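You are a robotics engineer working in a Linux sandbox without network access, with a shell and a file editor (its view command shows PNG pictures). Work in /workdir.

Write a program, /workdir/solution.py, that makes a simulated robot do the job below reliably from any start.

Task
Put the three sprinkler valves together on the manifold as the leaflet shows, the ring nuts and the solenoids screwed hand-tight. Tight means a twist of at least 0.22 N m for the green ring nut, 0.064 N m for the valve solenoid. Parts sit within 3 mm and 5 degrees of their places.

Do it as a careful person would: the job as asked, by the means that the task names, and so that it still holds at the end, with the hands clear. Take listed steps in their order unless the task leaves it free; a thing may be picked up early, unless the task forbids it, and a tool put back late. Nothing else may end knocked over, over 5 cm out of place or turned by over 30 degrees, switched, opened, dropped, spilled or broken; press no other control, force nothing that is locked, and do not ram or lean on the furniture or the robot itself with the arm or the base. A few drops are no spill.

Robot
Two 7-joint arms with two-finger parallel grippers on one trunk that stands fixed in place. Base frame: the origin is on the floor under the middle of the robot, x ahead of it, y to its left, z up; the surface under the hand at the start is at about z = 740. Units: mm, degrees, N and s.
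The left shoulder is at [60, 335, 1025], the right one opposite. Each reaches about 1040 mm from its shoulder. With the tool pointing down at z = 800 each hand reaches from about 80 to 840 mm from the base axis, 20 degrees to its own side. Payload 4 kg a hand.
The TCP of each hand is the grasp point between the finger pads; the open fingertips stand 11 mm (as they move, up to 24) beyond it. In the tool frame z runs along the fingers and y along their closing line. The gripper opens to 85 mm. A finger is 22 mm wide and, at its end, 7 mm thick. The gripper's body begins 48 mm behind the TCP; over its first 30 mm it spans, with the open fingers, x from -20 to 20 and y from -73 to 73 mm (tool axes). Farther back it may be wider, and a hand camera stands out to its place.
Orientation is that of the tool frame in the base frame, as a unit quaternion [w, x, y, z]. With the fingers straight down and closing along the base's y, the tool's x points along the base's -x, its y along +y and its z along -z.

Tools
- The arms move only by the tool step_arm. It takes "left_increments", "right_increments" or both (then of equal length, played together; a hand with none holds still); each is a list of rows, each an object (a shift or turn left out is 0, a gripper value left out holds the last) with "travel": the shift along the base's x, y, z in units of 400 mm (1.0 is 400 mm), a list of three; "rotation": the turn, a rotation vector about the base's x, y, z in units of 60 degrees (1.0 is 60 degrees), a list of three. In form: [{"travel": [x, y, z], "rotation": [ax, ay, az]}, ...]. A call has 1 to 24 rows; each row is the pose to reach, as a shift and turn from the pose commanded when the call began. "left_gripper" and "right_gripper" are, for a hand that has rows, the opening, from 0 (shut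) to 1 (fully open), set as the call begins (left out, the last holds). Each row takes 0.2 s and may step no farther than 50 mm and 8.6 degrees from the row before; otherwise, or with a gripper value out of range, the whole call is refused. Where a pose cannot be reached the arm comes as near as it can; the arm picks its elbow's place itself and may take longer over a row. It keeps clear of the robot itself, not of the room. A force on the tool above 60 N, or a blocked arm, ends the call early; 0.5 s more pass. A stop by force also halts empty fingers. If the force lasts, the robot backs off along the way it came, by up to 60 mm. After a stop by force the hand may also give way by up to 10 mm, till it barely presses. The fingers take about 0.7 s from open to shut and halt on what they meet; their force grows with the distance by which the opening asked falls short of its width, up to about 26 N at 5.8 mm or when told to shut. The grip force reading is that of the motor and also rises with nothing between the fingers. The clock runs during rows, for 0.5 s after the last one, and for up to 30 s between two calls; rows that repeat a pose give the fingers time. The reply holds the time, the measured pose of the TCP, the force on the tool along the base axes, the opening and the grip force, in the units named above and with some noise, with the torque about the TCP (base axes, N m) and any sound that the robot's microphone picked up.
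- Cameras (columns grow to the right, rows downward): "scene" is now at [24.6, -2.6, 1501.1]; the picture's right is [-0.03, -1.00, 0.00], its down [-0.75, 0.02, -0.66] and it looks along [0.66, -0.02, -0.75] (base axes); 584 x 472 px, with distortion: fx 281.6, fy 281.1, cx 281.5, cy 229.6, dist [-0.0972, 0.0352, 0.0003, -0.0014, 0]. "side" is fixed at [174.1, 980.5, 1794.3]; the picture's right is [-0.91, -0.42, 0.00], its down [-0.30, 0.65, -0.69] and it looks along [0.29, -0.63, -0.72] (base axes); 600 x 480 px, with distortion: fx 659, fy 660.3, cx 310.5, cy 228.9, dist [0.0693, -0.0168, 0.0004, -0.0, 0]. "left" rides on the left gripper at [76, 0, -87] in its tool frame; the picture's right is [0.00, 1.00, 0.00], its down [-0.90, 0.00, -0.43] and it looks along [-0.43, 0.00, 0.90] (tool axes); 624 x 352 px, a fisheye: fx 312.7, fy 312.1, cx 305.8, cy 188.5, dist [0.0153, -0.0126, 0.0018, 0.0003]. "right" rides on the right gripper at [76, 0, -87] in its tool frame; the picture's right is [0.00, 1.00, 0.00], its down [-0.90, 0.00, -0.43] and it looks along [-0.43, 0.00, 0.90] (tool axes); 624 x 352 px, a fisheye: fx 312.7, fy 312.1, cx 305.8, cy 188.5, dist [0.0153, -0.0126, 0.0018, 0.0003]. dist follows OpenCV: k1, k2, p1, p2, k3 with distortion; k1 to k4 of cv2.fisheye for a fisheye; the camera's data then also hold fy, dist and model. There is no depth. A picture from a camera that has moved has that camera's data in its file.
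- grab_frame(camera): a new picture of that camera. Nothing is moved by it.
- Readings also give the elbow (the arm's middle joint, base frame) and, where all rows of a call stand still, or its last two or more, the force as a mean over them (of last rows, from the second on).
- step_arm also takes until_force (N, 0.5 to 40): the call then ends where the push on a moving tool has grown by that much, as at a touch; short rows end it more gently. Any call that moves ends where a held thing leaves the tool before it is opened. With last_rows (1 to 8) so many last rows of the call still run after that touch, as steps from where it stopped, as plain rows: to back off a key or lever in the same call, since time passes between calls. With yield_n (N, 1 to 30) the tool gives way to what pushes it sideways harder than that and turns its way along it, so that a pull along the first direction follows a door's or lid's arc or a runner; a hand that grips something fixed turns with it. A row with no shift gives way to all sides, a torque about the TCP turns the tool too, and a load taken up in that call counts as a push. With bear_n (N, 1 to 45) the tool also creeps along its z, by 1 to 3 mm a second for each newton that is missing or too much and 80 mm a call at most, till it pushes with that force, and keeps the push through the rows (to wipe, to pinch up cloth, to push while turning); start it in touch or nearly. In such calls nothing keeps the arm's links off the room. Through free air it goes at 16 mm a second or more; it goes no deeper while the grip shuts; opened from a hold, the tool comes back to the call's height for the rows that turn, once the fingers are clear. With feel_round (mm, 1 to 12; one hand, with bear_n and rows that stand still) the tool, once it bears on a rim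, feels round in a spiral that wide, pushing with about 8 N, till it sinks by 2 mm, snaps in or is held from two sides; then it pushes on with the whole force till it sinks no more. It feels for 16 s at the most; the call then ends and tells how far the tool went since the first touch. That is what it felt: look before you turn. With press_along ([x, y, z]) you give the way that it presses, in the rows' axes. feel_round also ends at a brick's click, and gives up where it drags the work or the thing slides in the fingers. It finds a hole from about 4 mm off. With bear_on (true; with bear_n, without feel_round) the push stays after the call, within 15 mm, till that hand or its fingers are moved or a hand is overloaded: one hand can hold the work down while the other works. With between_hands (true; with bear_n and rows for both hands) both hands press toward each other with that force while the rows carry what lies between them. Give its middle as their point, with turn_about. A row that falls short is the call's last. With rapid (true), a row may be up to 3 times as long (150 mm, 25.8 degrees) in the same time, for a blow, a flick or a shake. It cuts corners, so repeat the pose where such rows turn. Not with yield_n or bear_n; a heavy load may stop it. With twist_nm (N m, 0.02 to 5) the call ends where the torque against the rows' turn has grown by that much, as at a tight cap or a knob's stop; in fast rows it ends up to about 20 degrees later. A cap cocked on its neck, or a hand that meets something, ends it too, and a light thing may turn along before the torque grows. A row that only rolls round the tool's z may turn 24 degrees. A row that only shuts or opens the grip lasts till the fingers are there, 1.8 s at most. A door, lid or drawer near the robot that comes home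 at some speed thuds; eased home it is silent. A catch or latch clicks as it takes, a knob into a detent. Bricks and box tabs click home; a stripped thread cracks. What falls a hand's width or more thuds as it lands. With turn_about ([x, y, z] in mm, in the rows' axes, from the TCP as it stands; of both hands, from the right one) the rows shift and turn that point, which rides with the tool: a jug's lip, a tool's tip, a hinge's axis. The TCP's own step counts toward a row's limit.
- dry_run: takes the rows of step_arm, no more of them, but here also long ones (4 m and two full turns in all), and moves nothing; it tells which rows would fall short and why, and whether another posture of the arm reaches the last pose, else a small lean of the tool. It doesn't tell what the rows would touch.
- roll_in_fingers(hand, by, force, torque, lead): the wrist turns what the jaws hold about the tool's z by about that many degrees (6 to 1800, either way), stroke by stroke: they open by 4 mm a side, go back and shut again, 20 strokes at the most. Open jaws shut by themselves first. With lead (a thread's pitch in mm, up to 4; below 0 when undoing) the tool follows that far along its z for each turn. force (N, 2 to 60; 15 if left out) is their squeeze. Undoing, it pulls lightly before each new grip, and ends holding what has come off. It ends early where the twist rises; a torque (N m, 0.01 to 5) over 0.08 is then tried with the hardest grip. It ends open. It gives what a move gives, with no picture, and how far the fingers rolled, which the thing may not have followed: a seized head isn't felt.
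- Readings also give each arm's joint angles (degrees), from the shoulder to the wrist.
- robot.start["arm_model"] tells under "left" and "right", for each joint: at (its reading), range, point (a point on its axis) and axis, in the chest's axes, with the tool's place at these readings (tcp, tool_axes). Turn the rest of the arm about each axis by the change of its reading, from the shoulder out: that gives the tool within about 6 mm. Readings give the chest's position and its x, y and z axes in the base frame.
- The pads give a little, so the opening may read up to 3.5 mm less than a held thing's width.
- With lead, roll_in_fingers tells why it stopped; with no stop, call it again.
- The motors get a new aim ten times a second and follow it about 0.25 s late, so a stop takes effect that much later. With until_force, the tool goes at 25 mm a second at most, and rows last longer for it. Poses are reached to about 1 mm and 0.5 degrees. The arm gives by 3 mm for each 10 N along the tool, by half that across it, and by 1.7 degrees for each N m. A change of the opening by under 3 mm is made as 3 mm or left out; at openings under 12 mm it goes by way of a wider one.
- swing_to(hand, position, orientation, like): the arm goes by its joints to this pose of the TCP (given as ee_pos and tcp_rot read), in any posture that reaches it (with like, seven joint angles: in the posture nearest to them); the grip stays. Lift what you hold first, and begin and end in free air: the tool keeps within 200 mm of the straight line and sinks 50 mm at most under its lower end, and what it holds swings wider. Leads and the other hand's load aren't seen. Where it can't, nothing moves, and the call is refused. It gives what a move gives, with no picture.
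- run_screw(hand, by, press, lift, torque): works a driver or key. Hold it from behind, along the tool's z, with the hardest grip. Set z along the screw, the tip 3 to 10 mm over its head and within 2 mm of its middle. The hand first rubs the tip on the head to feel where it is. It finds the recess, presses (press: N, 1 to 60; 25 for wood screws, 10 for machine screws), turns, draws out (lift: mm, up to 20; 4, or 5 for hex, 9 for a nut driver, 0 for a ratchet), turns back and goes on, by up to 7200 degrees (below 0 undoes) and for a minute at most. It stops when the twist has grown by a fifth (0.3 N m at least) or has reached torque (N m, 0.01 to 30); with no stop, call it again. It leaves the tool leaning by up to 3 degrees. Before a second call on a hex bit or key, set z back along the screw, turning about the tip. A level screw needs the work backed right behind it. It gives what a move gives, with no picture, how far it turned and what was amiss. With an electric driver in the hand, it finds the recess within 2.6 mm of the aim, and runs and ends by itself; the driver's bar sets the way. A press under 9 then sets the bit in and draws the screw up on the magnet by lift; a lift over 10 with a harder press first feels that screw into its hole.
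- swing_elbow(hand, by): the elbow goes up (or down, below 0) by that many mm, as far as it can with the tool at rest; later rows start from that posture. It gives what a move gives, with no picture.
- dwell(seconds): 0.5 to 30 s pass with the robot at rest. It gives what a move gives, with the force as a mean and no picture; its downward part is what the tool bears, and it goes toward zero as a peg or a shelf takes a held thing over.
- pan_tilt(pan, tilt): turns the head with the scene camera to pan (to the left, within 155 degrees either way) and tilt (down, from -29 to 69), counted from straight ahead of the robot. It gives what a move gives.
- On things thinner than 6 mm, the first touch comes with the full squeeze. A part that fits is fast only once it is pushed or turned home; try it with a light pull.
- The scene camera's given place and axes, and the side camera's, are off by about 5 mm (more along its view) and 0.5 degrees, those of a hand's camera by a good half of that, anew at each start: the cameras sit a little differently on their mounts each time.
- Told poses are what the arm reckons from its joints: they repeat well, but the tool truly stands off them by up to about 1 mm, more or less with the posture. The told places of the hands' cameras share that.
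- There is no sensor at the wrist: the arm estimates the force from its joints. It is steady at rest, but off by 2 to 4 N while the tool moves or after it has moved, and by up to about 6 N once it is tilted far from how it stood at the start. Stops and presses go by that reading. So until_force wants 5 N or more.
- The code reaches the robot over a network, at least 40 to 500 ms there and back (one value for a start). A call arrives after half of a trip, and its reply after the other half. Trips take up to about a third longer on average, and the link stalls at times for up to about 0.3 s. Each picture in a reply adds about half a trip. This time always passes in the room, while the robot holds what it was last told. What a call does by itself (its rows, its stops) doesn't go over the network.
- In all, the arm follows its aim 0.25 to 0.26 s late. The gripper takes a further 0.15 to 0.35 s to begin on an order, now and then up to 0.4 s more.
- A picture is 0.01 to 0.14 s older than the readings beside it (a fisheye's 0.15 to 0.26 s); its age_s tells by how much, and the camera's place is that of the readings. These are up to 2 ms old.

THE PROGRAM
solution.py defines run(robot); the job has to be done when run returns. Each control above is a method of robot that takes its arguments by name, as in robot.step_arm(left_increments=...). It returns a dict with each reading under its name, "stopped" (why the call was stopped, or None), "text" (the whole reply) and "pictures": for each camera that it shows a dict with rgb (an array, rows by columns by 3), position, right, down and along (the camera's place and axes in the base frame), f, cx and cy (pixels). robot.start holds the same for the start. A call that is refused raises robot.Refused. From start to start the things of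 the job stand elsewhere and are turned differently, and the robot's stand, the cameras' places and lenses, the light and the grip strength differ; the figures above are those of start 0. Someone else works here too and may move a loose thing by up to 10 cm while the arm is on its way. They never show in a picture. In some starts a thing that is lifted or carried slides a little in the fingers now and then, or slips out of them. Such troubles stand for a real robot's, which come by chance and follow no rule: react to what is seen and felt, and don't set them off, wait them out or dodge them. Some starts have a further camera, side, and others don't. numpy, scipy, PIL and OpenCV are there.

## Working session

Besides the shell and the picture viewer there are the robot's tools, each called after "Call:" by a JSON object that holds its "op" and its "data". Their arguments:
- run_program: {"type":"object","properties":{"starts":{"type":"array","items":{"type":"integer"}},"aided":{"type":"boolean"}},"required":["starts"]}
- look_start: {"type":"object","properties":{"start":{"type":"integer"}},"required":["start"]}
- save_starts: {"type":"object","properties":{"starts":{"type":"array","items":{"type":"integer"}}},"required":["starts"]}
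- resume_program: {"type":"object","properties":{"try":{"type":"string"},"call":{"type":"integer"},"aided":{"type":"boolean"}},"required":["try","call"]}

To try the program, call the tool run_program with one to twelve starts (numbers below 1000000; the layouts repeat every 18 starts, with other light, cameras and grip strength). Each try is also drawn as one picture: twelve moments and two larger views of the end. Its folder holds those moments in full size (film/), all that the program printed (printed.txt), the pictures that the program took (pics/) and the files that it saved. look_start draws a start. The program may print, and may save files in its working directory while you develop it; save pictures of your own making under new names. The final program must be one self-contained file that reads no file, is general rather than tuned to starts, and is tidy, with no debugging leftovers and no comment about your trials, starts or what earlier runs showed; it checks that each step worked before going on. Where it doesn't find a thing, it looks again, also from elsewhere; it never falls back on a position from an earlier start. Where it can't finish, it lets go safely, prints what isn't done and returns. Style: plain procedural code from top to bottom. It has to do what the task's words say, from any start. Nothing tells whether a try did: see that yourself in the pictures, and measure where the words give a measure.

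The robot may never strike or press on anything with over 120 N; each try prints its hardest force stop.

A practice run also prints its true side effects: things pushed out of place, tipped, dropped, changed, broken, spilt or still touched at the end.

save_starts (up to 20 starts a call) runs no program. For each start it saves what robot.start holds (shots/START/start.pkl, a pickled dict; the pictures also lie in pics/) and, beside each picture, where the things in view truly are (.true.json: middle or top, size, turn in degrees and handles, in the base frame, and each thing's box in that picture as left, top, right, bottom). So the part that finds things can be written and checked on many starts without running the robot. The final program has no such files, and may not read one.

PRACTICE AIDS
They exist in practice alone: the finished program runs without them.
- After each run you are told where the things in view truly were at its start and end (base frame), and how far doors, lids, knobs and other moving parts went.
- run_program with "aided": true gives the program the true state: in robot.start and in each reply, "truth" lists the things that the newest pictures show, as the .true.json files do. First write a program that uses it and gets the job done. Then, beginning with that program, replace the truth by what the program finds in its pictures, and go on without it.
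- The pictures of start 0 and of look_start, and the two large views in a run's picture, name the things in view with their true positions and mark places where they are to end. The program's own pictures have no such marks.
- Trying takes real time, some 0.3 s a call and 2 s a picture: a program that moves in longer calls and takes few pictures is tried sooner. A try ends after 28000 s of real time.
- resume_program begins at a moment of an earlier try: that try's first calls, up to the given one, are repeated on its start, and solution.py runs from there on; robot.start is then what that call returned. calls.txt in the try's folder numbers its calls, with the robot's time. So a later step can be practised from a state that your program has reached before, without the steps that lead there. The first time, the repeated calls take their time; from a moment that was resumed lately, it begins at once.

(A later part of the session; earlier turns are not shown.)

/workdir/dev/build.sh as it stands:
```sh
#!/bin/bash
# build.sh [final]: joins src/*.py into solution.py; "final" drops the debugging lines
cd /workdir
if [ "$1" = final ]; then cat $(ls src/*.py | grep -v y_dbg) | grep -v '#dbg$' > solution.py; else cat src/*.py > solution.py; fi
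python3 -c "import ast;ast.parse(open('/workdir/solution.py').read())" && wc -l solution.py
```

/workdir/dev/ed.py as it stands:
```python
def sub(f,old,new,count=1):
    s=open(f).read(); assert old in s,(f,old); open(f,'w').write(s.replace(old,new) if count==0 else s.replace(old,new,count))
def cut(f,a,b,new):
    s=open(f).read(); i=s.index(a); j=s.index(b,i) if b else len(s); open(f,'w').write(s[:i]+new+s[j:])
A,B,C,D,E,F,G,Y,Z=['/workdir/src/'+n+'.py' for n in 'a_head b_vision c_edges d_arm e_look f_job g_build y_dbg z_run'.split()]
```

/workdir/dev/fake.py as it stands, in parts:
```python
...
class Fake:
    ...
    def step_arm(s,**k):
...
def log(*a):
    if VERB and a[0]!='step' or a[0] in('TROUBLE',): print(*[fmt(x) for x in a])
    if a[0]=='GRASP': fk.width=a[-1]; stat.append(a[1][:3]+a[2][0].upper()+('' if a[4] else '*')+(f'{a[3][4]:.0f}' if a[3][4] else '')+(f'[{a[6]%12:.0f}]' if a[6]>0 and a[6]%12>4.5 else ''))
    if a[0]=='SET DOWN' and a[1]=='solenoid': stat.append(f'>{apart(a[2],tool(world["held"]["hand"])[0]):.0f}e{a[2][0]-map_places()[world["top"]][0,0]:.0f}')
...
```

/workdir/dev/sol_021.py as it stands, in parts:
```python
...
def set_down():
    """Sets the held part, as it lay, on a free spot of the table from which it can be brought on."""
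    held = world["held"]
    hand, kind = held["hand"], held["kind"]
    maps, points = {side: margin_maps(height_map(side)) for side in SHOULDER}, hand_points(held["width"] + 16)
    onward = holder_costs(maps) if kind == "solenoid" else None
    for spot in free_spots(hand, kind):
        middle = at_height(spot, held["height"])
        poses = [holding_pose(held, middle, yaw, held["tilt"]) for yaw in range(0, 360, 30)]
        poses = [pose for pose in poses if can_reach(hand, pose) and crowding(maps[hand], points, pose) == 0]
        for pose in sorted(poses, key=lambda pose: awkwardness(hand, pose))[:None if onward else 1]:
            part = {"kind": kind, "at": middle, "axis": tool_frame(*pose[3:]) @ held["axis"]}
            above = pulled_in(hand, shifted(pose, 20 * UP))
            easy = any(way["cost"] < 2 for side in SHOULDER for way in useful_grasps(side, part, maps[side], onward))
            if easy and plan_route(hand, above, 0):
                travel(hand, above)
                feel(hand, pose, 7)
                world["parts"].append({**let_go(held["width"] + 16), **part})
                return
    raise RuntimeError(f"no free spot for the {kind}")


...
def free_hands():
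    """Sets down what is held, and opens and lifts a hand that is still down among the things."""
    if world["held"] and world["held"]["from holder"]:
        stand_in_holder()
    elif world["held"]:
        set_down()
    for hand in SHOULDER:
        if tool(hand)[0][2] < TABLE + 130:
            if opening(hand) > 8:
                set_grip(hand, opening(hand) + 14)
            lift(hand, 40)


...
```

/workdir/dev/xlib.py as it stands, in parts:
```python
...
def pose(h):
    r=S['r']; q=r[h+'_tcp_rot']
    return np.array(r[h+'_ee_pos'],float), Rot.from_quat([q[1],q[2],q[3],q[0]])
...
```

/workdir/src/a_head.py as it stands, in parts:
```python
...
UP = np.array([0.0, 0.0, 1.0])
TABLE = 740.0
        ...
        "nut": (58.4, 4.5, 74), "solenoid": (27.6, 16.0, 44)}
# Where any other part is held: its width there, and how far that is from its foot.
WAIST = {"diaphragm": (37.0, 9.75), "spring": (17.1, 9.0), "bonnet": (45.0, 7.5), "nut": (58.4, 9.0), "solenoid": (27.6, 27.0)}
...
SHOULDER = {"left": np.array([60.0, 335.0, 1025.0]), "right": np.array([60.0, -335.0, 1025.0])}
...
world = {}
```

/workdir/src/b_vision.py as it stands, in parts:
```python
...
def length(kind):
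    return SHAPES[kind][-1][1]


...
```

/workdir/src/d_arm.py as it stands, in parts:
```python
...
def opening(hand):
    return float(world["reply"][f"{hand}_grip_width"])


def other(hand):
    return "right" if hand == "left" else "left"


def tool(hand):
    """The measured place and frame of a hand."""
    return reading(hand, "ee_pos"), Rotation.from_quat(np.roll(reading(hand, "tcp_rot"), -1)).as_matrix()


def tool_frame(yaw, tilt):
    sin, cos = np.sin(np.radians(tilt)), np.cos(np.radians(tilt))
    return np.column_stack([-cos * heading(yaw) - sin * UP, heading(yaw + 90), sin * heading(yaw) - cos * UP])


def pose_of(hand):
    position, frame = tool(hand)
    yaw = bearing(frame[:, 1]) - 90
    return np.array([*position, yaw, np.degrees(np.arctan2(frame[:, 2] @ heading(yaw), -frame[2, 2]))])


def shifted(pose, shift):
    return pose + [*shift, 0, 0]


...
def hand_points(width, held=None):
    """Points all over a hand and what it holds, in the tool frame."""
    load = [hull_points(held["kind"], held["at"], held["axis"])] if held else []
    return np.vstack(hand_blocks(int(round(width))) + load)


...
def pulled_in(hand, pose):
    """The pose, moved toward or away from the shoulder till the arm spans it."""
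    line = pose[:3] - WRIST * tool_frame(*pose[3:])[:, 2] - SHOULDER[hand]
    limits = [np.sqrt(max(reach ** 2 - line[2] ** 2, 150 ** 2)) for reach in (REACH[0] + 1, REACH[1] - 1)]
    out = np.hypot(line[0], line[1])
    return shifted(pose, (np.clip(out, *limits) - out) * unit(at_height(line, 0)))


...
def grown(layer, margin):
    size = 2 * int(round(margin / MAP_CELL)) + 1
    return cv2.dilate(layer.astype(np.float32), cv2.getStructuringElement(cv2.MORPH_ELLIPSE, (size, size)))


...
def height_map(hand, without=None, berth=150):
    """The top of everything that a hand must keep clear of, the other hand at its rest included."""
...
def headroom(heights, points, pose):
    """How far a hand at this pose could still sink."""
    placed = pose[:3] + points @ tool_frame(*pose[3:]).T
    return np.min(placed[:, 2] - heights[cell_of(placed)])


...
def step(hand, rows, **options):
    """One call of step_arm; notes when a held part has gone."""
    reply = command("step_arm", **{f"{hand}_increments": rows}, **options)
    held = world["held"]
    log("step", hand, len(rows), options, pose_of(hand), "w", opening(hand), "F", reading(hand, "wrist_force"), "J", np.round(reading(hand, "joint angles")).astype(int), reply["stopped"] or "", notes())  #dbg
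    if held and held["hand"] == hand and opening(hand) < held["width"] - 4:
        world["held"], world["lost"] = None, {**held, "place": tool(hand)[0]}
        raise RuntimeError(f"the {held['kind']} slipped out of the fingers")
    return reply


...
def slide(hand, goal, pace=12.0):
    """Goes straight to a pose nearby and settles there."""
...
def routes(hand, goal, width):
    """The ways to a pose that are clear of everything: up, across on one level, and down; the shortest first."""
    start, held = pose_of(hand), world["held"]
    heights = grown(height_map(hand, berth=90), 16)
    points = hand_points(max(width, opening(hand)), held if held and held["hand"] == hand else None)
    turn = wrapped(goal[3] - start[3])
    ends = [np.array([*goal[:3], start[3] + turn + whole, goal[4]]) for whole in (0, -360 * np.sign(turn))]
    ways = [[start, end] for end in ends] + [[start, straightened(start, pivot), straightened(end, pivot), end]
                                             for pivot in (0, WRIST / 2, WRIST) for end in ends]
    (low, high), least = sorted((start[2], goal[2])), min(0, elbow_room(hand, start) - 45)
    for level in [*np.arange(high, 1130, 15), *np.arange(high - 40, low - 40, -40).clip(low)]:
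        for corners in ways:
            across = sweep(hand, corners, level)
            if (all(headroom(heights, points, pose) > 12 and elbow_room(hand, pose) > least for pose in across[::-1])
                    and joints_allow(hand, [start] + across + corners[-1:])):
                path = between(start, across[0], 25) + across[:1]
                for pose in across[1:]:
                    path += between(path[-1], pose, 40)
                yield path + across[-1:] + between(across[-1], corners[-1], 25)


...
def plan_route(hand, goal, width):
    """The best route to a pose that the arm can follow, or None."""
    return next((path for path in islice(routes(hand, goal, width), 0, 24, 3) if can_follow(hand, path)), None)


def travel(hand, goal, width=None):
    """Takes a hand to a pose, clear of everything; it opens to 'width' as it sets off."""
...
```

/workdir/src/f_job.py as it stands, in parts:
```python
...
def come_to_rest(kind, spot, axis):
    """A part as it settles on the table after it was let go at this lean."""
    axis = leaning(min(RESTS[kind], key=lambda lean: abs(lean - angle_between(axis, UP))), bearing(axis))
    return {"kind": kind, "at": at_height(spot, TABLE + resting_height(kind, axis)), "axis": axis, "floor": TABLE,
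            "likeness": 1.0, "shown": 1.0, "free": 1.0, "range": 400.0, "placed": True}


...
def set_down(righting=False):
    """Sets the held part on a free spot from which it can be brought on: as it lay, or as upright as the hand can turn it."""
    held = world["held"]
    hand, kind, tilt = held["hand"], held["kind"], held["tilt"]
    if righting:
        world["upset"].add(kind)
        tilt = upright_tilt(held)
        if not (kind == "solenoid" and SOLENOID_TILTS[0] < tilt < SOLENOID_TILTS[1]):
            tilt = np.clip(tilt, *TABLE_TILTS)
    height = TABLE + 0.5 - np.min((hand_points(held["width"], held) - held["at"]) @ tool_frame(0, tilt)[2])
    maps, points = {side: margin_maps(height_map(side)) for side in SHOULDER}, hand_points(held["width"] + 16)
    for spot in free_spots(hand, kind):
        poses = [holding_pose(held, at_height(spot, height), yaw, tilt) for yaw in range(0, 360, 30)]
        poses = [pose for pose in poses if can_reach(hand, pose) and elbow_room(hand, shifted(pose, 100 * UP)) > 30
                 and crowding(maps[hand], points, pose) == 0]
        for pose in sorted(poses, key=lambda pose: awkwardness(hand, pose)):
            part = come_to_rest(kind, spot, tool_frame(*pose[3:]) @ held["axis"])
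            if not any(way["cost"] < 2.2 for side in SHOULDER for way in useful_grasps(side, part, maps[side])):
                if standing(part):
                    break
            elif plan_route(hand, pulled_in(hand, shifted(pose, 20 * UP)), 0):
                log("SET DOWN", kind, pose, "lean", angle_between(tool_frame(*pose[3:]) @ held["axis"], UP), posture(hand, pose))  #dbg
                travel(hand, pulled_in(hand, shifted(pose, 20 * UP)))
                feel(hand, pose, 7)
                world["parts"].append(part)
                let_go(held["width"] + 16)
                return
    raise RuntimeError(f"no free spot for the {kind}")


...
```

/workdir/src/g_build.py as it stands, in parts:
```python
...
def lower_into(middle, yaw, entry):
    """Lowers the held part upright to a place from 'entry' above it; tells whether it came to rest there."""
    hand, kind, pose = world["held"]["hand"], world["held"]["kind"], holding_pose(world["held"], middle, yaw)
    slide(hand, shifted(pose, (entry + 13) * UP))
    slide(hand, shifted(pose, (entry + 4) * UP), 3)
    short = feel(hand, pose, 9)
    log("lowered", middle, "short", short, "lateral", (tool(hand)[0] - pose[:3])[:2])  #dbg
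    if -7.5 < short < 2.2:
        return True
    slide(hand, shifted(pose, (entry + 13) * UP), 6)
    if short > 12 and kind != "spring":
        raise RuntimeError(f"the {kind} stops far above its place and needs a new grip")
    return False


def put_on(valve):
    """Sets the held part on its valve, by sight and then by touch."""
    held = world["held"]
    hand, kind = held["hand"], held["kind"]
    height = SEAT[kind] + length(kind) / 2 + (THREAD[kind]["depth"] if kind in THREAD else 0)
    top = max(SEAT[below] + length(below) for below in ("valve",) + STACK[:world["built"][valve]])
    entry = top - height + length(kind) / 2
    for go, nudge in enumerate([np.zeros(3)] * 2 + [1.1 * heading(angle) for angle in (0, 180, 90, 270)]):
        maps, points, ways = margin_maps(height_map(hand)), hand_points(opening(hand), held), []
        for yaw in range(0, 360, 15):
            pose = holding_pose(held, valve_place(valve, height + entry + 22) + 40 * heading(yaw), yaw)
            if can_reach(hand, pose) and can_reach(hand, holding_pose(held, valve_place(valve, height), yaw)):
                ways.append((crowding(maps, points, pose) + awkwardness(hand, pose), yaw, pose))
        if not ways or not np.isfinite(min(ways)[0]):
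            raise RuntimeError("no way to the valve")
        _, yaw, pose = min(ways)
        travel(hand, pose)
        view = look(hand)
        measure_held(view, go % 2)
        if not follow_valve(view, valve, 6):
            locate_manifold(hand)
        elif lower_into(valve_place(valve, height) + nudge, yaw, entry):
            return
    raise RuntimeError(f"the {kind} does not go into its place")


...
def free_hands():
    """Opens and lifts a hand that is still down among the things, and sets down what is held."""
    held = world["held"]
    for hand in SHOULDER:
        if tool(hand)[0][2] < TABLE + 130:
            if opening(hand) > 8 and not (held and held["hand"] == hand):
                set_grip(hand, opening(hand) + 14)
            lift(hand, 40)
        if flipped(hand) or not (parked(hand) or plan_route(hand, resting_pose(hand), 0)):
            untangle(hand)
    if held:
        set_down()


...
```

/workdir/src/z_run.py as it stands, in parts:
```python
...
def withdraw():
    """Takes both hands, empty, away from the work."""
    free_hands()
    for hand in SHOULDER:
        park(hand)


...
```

```bash
cd /workdir && cp -r src dev/src_035 && cat > /tmp/e.py <<'EOF'
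exec(open('/workdir/dev/ed.py').read())
sub(A,'''# Where any other part is held:''','''# How far a part that is held so can slide down before it is out of the fingers.
PLAY = {"diaphragm": 10, "spring": 10, "bonnet": 10, "nut": 14, "solenoid": 26}
# Where any other part is held:''')
sub(D,'''    start, held = pose_of(hand), world["held"]
    heights = grown(height_map(hand, berth=90), 16)
    points = hand_points(max(width, opening(hand)), held if held and held["hand"] == hand else None)
''','''    start, held = pose_of(hand), load_of(hand)
    heights, points = grown(height_map(hand, berth=90), 16), hand_points(max(width, opening(hand)), held)
    margin = PLAY[held["kind"]] + 2 if held else 12
''')
sub(D,'headroom(heights, points, pose) > 12 and elbow_room','headroom(heights, points, pose) > margin and elbow_room')
sub(D,'''def other(hand):''','''def load_of(hand):
    """The part that a hand holds, or None."""
    return world["held"] if world["held"] and world["held"]["hand"] == hand else None


def other(hand):''')
sub(D,'''    held = world["held"]
    log("step"''','''    held = load_of(hand)
    log("step"''')
sub(D,'''    if held and held["hand"] == hand and opening(hand) < held["width"] - 4:''','''    if held and opening(hand) < held["width"] - 4:''')
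sub(G,'''    held = world["held"]
    for hand in SHOULDER:
        if tool(hand)[0][2] < TABLE + 130:
            if opening(hand) > 8 and not (held and held["hand"] == hand):''','''    for hand in SHOULDER:
        if tool(hand)[0][2] < TABLE + 130:
            if opening(hand) > 8 and not load_of(hand):''')
sub(G,'''    if held:
        set_down()''','''    if world["held"]:
        set_down()''')
sub(F,'''            elif plan_route(hand, pulled_in(hand, shifted(pose, 20 * UP)), 0):''','''            elif plan_route(hand, above, 0):''')
sub(F,'''                travel(hand, pulled_in(hand, shifted(pose, 20 * UP)))''','''                travel(hand, above)''')
sub(F,'''            part = come_to_rest(kind, spot, tool_frame(*pose[3:]) @ held["axis"])
''','''            part = come_to_rest(kind, spot, tool_frame(*pose[3:]) @ held["axis"])
            above = pulled_in(hand, shifted(pose, (PLAY[kind] + 10) * UP))
''')
sub(G,'''    """Lowers the held part upright to a place from 'entry' above it; tells whether it came to rest there."""''','''    """Lowers the held part upright to a place, by touch from 'entry' above it; tells whether it came to rest there."""''')
sub(G,'''    slide(hand, shifted(pose, (entry + 13) * UP))
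    slide(hand, shifted(pose, (entry + 4) * UP), 3)''','''    slide(hand, shifted(pose, (entry + 9) * UP))
    slide(hand, shifted(pose, entry * UP), 3)''')
sub(G,'''slide(hand, shifted(pose, (entry + 13) * UP), 6)''','''slide(hand, shifted(pose, (entry + 9) * UP), 6)''')
sub(G,'''    entry = top - height + length(kind) / 2
''','''    entry = top - height + length(kind) / 2 + PLAY[kind] - 6
''')
sub(G,'height + entry + 22)','height + entry + 18)')
EOF
python3 /tmp/e.py && bash dev/build.sh && timeout 570 python3 dev/fake.py "[0,1,2,5,9,11,14]" 2>&1 | tail -14 | cut -c1-260; cat dev/fakeall.sh; grep -n "^1410\|^1412\|^1414" runs/035_start217/log.txt | cut -c1-60; awk '$2>1400 && $2<1417' runs/035_start217/calls.txt
```

```text
1671 solution.py
All three valves are built, and their ring nuts and solenoids are tight.
0 sim 1543 cpu 64 diaL sprL bonL nutR* nutL solL25[11] >257e246 solL diaL diaL*-12 diaL sprL sprL bonL bonR* bonL nutR* nutL nutR* nutL solR40[11] >75e205 solL solR*-30[12] >150e168 solL40[9] >56e222 solL
All three valves are built, and their ring nuts and solenoids are tight.
1 sim 1455 cpu 56 diaL sprL bonL nutL solL* >168e188 solL33[9] >17e201 solL diaL diaL sprL sprL bonL bonR*-22 bonL nutL nutR* nutL solL*15 >162e196 solL40[8] >71e267 solL solR*20[5] >367e189 solL-45[9] >15e201 solL
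All three valves are built, and their ring nuts and solenoids are tight.
2 sim 1506 cpu 59 diaL sprL bonL nutR* nutL solL40[10] >156e220 solL diaL diaL sprL sprL bonL bonR* bonL nutR* nutL nutR* nutL solR25 >198e252 solL solR25 >248e182 solL
All three valves are built, and their ring nuts and solenoids are tight.
5 sim 1368 cpu 52 diaL sprL bonL nutL solL40[8] >85e209 solL diaL diaL sprL sprR*-32[8] sprL bonL bonL nutL nutL solL*[8] >177e192 solL40[8] >12e204 solL solR*[10] >229e189 solL33[9] >7e185 solL
All three valves are built, and their ring nuts and solenoids are tight.
9 sim 1562 cpu 61 diaL sprL bonL nutL solR40[9] >197e183 solL diaL diaL sprL sprL bonR* bonL bonR*12 bonL nutR* nutL nutR* nutL solR25[11] >262e214 solL solR*[9] >155e190 solL40[8] >105e293 solL
All three valves are built, and their ring nuts and solenoids are tight.
11 sim 1550 cpu 62 diaL sprL bonL nutL solL40[8] >173e202 solL diaL diaL*-22 diaL sprL sprL*-12 sprL bonR* bonL bonR*-12 bonL nutR* nutL nutR* nutL solL25 >83e178 solL solR*-15[10] >126e315 solL-38[9] >170e140 solL
All three valves are built, and their ring nuts and solenoids are tight.
14 sim 1427 cpu 61 diaL sprL bonL nutL solL40[8] >213e287 solL diaL diaL sprL sprL*-12 sprL bonR* bonL bonR* bonL nutL nutR* nutL solL40[8] >31e198 solL solL33[9] >310e174 solL
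cd /workdir; export OMP_NUM_THREADS=1
(timeout 570 python3 dev/fake.py "${1:-range(0,9)}" > /tmp/f1.txt 2>&1 &  timeout 570 python3 dev/fake.py "${2:-range(9,18)}" > /tmp/f2.txt 2>&1; wait); cat /tmp/f1.txt /tmp/f2.txt | grep -v '^trouble\|^built .5, 5, 5' | uniq | cut -c1-260 | head -70
692:1410 step right 23 {until_force: 7} [271.  274.4 768.4 -
693:1412 step right 4 {right_gripper: 0.00} [271.1 274.8 768
694:1414 step right 6 {} [271.3 274.9 798.3 -30.4  -0.1] w 2
695:1414 TROUBLE the solenoid slipped out of the fingers
696:1414 ===== build solenoid 2
663 1400.2 s dry_run
664 1401.4 s step_arm
665 1401.5 s grab_frame
666 1402.4 s dry_run
667 1402.5 s dry_run
668 1404.9 s step_arm
669 1410.2 s step_arm
670 1412.0 s step_arm
671 1413.5 s step_arm
672 1415.5 s step_arm
```

```bash
cd /workdir && grep -n "PLAY\|load_of" src/*.py | cut -c1-170 && sed -n '/^def lower_into/,/^def check_seat/p' src/g_build.py && wc -l solution.py && ls runs | tail -3
```

```text
src/a_head.py:63:PLAY = {"diaphragm": 10, "spring": 10, "bonnet": 10, "nut": 14, "solenoid": 26}
src/d_arm.py:18:def load_of(hand):
src/d_arm.py:259:    held = load_of(hand)
src/d_arm.py:332:    start, held = pose_of(hand), load_of(hand)
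src/d_arm.py:334:    margin = PLAY[held["kind"]] + 2 if held else 12
src/f_job.py:214:            above = pulled_in(hand, shifted(pose, (PLAY[kind] + 10) * UP))
src/g_build.py:26:    entry = top - height + length(kind) / 2 + PLAY[kind] - 6
src/g_build.py:139:            if opening(hand) > 8 and not load_of(hand):
def lower_into(middle, yaw, entry):
    """Lowers the held part upright to a place, by touch from 'entry' above it; tells whether it came to rest there."""
    hand, kind, pose = world["held"]["hand"], world["held"]["kind"], holding_pose(world["held"], middle, yaw)
    slide(hand, shifted(pose, (entry + 9) * UP))
    slide(hand, shifted(pose, entry * UP), 3)
    short = feel(hand, pose, 9)
    log("lowered", middle, "short", short, "lateral", (tool(hand)[0] - pose[:3])[:2])  #dbg
    if -7.5 < short < 2.2:
        return True
    slide(hand, shifted(pose, (entry + 9) * UP), 6)
    if short > 12 and kind != "spring":
        raise RuntimeError(f"the {kind} stops far above its place and needs a new grip")
    return False


def put_on(valve):
    """Sets the held part on its valve, by sight and then by touch."""
    held = world["held"]
    hand, kind = held["hand"], held["kind"]
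    height = SEAT[kind] + length(kind) / 2 + (THREAD[kind]["depth"] if kind in THREAD else 0)
    top = max(SEAT[below] + length(below) for below in ("valve",) + STACK[:world["built"][valve]])
    entry = top - height + length(kind) / 2 + PLAY[kind] - 6
    for go, nudge in enumerate([np.zeros(3)] * 2 + [1.1 * heading(angle) for angle in (0, 180, 90, 270)]):
        maps, points, ways = margin_maps(height_map(hand)), hand_points(opening(hand), held), []
        for yaw in range(0, 360, 15):
            pose = holding_pose(held, valve_place(valve, height + entry + 18) + 40 * heading(yaw), yaw)
            if can_reach(hand, pose) and can_reach(hand, holding_pose(held, valve_place(valve, height), yaw)):
                ways.append((crowding(maps, points, pose) + awkwardness(hand, pose), yaw, pose))
        if not ways or not np.isfinite(min(ways)[0]):
            raise RuntimeError("no way to the valve")
        _, yaw, pose = min(ways)
        travel(hand, pose)
        view = look(hand)
        measure_held(view, go % 2)
        if not follow_valve(view, valve, 6):
            locate_manifold(hand)
        elif lower_into(valve_place(valve, height) + nudge, yaw, entry):
            return
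    raise RuntimeError(f"the {kind} does not go into its place")


def check_seat(hand, valve, kind):
1671 solution.py
035_start220
035_start221
035_start222
```

```bash
cd /workdir && cp -r src dev/src_036 && cat > dev/h_kick.py <<'EOF'
ASK = 40.5


def run(robot):
    still = [{"travel": [0, 0, 0], "rotation": [0, 0, 0]}]
    r = robot.step_arm(right_increments=still * 4, right_gripper=ASK / 85)
    print(r["clock"], r["right_grip_width"], r["right_finger_force"])
    rows = [{"travel": [0, 0, min(k, 4) * 7.5 / 400], "rotation": [0, 0, 0]} for k in range(1, 7)]
    r = robot.step_arm(right_increments=rows)
    print(r["clock"], r["right_grip_width"], r["right_finger_force"], r["stopped"])
    r = robot.dwell(seconds=5)
    print(r["clock"], r["right_grip_width"], [l for l in r["text"].split("\n") if "heard" in l])
    r = robot.grab_frame(camera="scene")
    print([(t["centre"], t["tilt"]) for t in r["truth"] if "solenoid" in t["name"]])
EOF
cp dev/h_kick.py solution.py
```

```text
(no output)
```

Call:
{"op": "resume_program", "data": {"try": "runs/035_start217", "call": 669, "aided": true}}

```text
start 217: the program ran to its end; ended at 1420 s after 4 calls; force stops 0; side effects: none; picture: runs/036_start217/film.png
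truly, at the start (base frame, mm): sprinkler manifold middle [480.0, 200.0, 773.0], turned -90.0 degrees; valve diaphragm middle [422.0, 447.0, 753.0], turned 149.0 degrees; valve spring middle [621.0, 433.0, 749.0], turned -94.0 degrees; valve bonnet middle [708.0, -20.0, 756.0], turned 65.0 degrees; valve diaphragm middle [633.0, 188.0, 753.0], turned -148.0 degrees; valve spring middle [615.0, 269.0, 749.0], turned -152.0 degrees; valve bonnet middle [328.0, -157.0, 756.0], turned -97.0 degrees; valve diaphragm middle [631.0, 337.0, 753.0], turned 20.0 degrees; valve spring middle [351.0, 585.0, 749.0], turned 122.0 degrees; valve bonnet middle [354.0, -59.0, 756.0], turned 142.0 degrees; green ring nut middle [468.0, -222.0, 749.0], turned -71.0 degrees; valve solenoid middle [329.0, 327.0, 754.0], turned -51.0 degrees; green ring nut middle [444.0, -76.0, 749.0], turned -171.0 degrees; valve solenoid middle [268.0, 276.0, 754.0], turned 148.0 degrees; green ring nut middle [546.0, -129.0, 749.0], turned -90.0 degrees; valve solenoid middle [347.0, 93.0, 754.0], turned 85.0 degrees
truly, at the end (base frame, mm): sprinkler manifold middle [481.0, 202.0, 773.0], turned -91.0 degrees; valve diaphragm middle [467.0, 297.0, 800.0], turned 118.0 degrees; valve spring middle [466.0, 203.0, 808.0], turned -124.0 degrees; valve bonnet middle [464.0, 107.0, 816.0], turned 50.0 degrees; valve diaphragm middle [465.0, 107.0, 800.0], turned -178.0 degrees; valve spring middle [465.0, 107.0, 808.0], turned 178.0 degrees; valve bonnet middle [466.0, 202.0, 816.0], turned -63.0 degrees; valve diaphragm middle [466.0, 202.0, 800.0], turned -9.0 degrees; valve spring middle [467.0, 297.0, 808.0], turned 74.0 degrees; valve bonnet middle [467.0, 297.0, 816.0], turned -169.0 degrees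; green ring nut middle [465.0, 107.0, 805.0], turned 148.0 degrees; valve solenoid middle [467.0, 297.0, 849.0], turned -94.0 degrees; green ring nut middle [466.0, 202.0, 805.0], turned 32.0 degrees; valve solenoid middle [276.0, 292.0, 754.0], turned 152.0 degrees; green ring nut middle [467.0, 297.0, 805.0], turned 113.0 degrees; valve solenoid middle [466.0, 202.0, 849.0], turned 37.0 degrees
1412.5 46.8 25.0
1414.0 40.4 0.0 stopped in row 6 (right hand): the held thing left the tool; the commanded pose is now the measured one
1419.6 40.4 []
[([467.0, 297.0, 849.0], 0), ([276.0, 292.0, 754.0], 90), ([466.0, 202.0, 849.0], 0)]
```

```bash
cd /workdir && sed 's/^ASK = .*/ASK = 0.0/' dev/h_kick.py > solution.py && head -1 solution.py
```

```text
ASK = 0.0
```

Call:
{"op": "resume_program", "data": {"try": "runs/035_start217", "call": 669, "aided": true}}

```text
start 217: the program ran to its end; ended at 1420 s after 4 calls; force stops 0; side effects: valve solenoid is still touched; picture: runs/037_start217/film.png
truly, at the start (base frame, mm): sprinkler manifold middle [480.0, 200.0, 773.0], turned -90.0 degrees; valve diaphragm middle [422.0, 447.0, 753.0], turned 149.0 degrees; valve spring middle [621.0, 433.0, 749.0], turned -94.0 degrees; valve bonnet middle [708.0, -20.0, 756.0], turned 65.0 degrees; valve diaphragm middle [633.0, 188.0, 753.0], turned -148.0 degrees; valve spring middle [615.0, 269.0, 749.0], turned -152.0 degrees; valve bonnet middle [328.0, -157.0, 756.0], turned -97.0 degrees; valve diaphragm middle [631.0, 337.0, 753.0], turned 20.0 degrees; valve spring middle [351.0, 585.0, 749.0], turned 122.0 degrees; valve bonnet middle [354.0, -59.0, 756.0], turned 142.0 degrees; green ring nut middle [468.0, -222.0, 749.0], turned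 -71.0 degrees; valve solenoid middle [329.0, 327.0, 754.0], turned -51.0 degrees; green ring nut middle [444.0, -76.0, 749.0], turned -171.0 degrees; valve solenoid middle [268.0, 276.0, 754.0], turned 148.0 degrees; green ring nut middle [546.0, -129.0, 749.0], turned -90.0 degrees; valve solenoid middle [347.0, 93.0, 754.0], turned 85.0 degrees
truly, at the end (base frame, mm): sprinkler manifold middle [481.0, 202.0, 773.0], turned -91.0 degrees; valve bonnet middle [464.0, 107.0, 816.0], turned 50.0 degrees; valve bonnet middle [466.0, 202.0, 816.0], turned -63.0 degrees; valve bonnet middle [467.0, 297.0, 816.0], turned -169.0 degrees; green ring nut middle [465.0, 107.0, 805.0], turned 148.0 degrees; valve solenoid middle [467.0, 297.0, 849.0], turned -94.0 degrees; green ring nut middle [466.0, 202.0, 805.0], turned 32.0 degrees; valve solenoid middle [268.0, 276.0, 783.0], turned 148.0 degrees; green ring nut middle [467.0, 297.0, 805.0], turned 113.0 degrees; valve solenoid middle [466.0, 202.0, 849.0], turned 37.0 degrees; solenoid holder middle [316.0, 198.0, 749.0], turned -90.0 degrees
1412.0 46.8 41.8
1413.8 46.8 41.5 None
1419.4 46.8 []
[([467.0, 297.0, 849.0], 0), ([268.0, 276.0, 783.0], 90), ([466.0, 202.0, 849.0], 0), ([316.0, 198.0, 749.0], 0)]
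```

```bash
cd /workdir && bash dev/build.sh
```

```text
1671 solution.py
```

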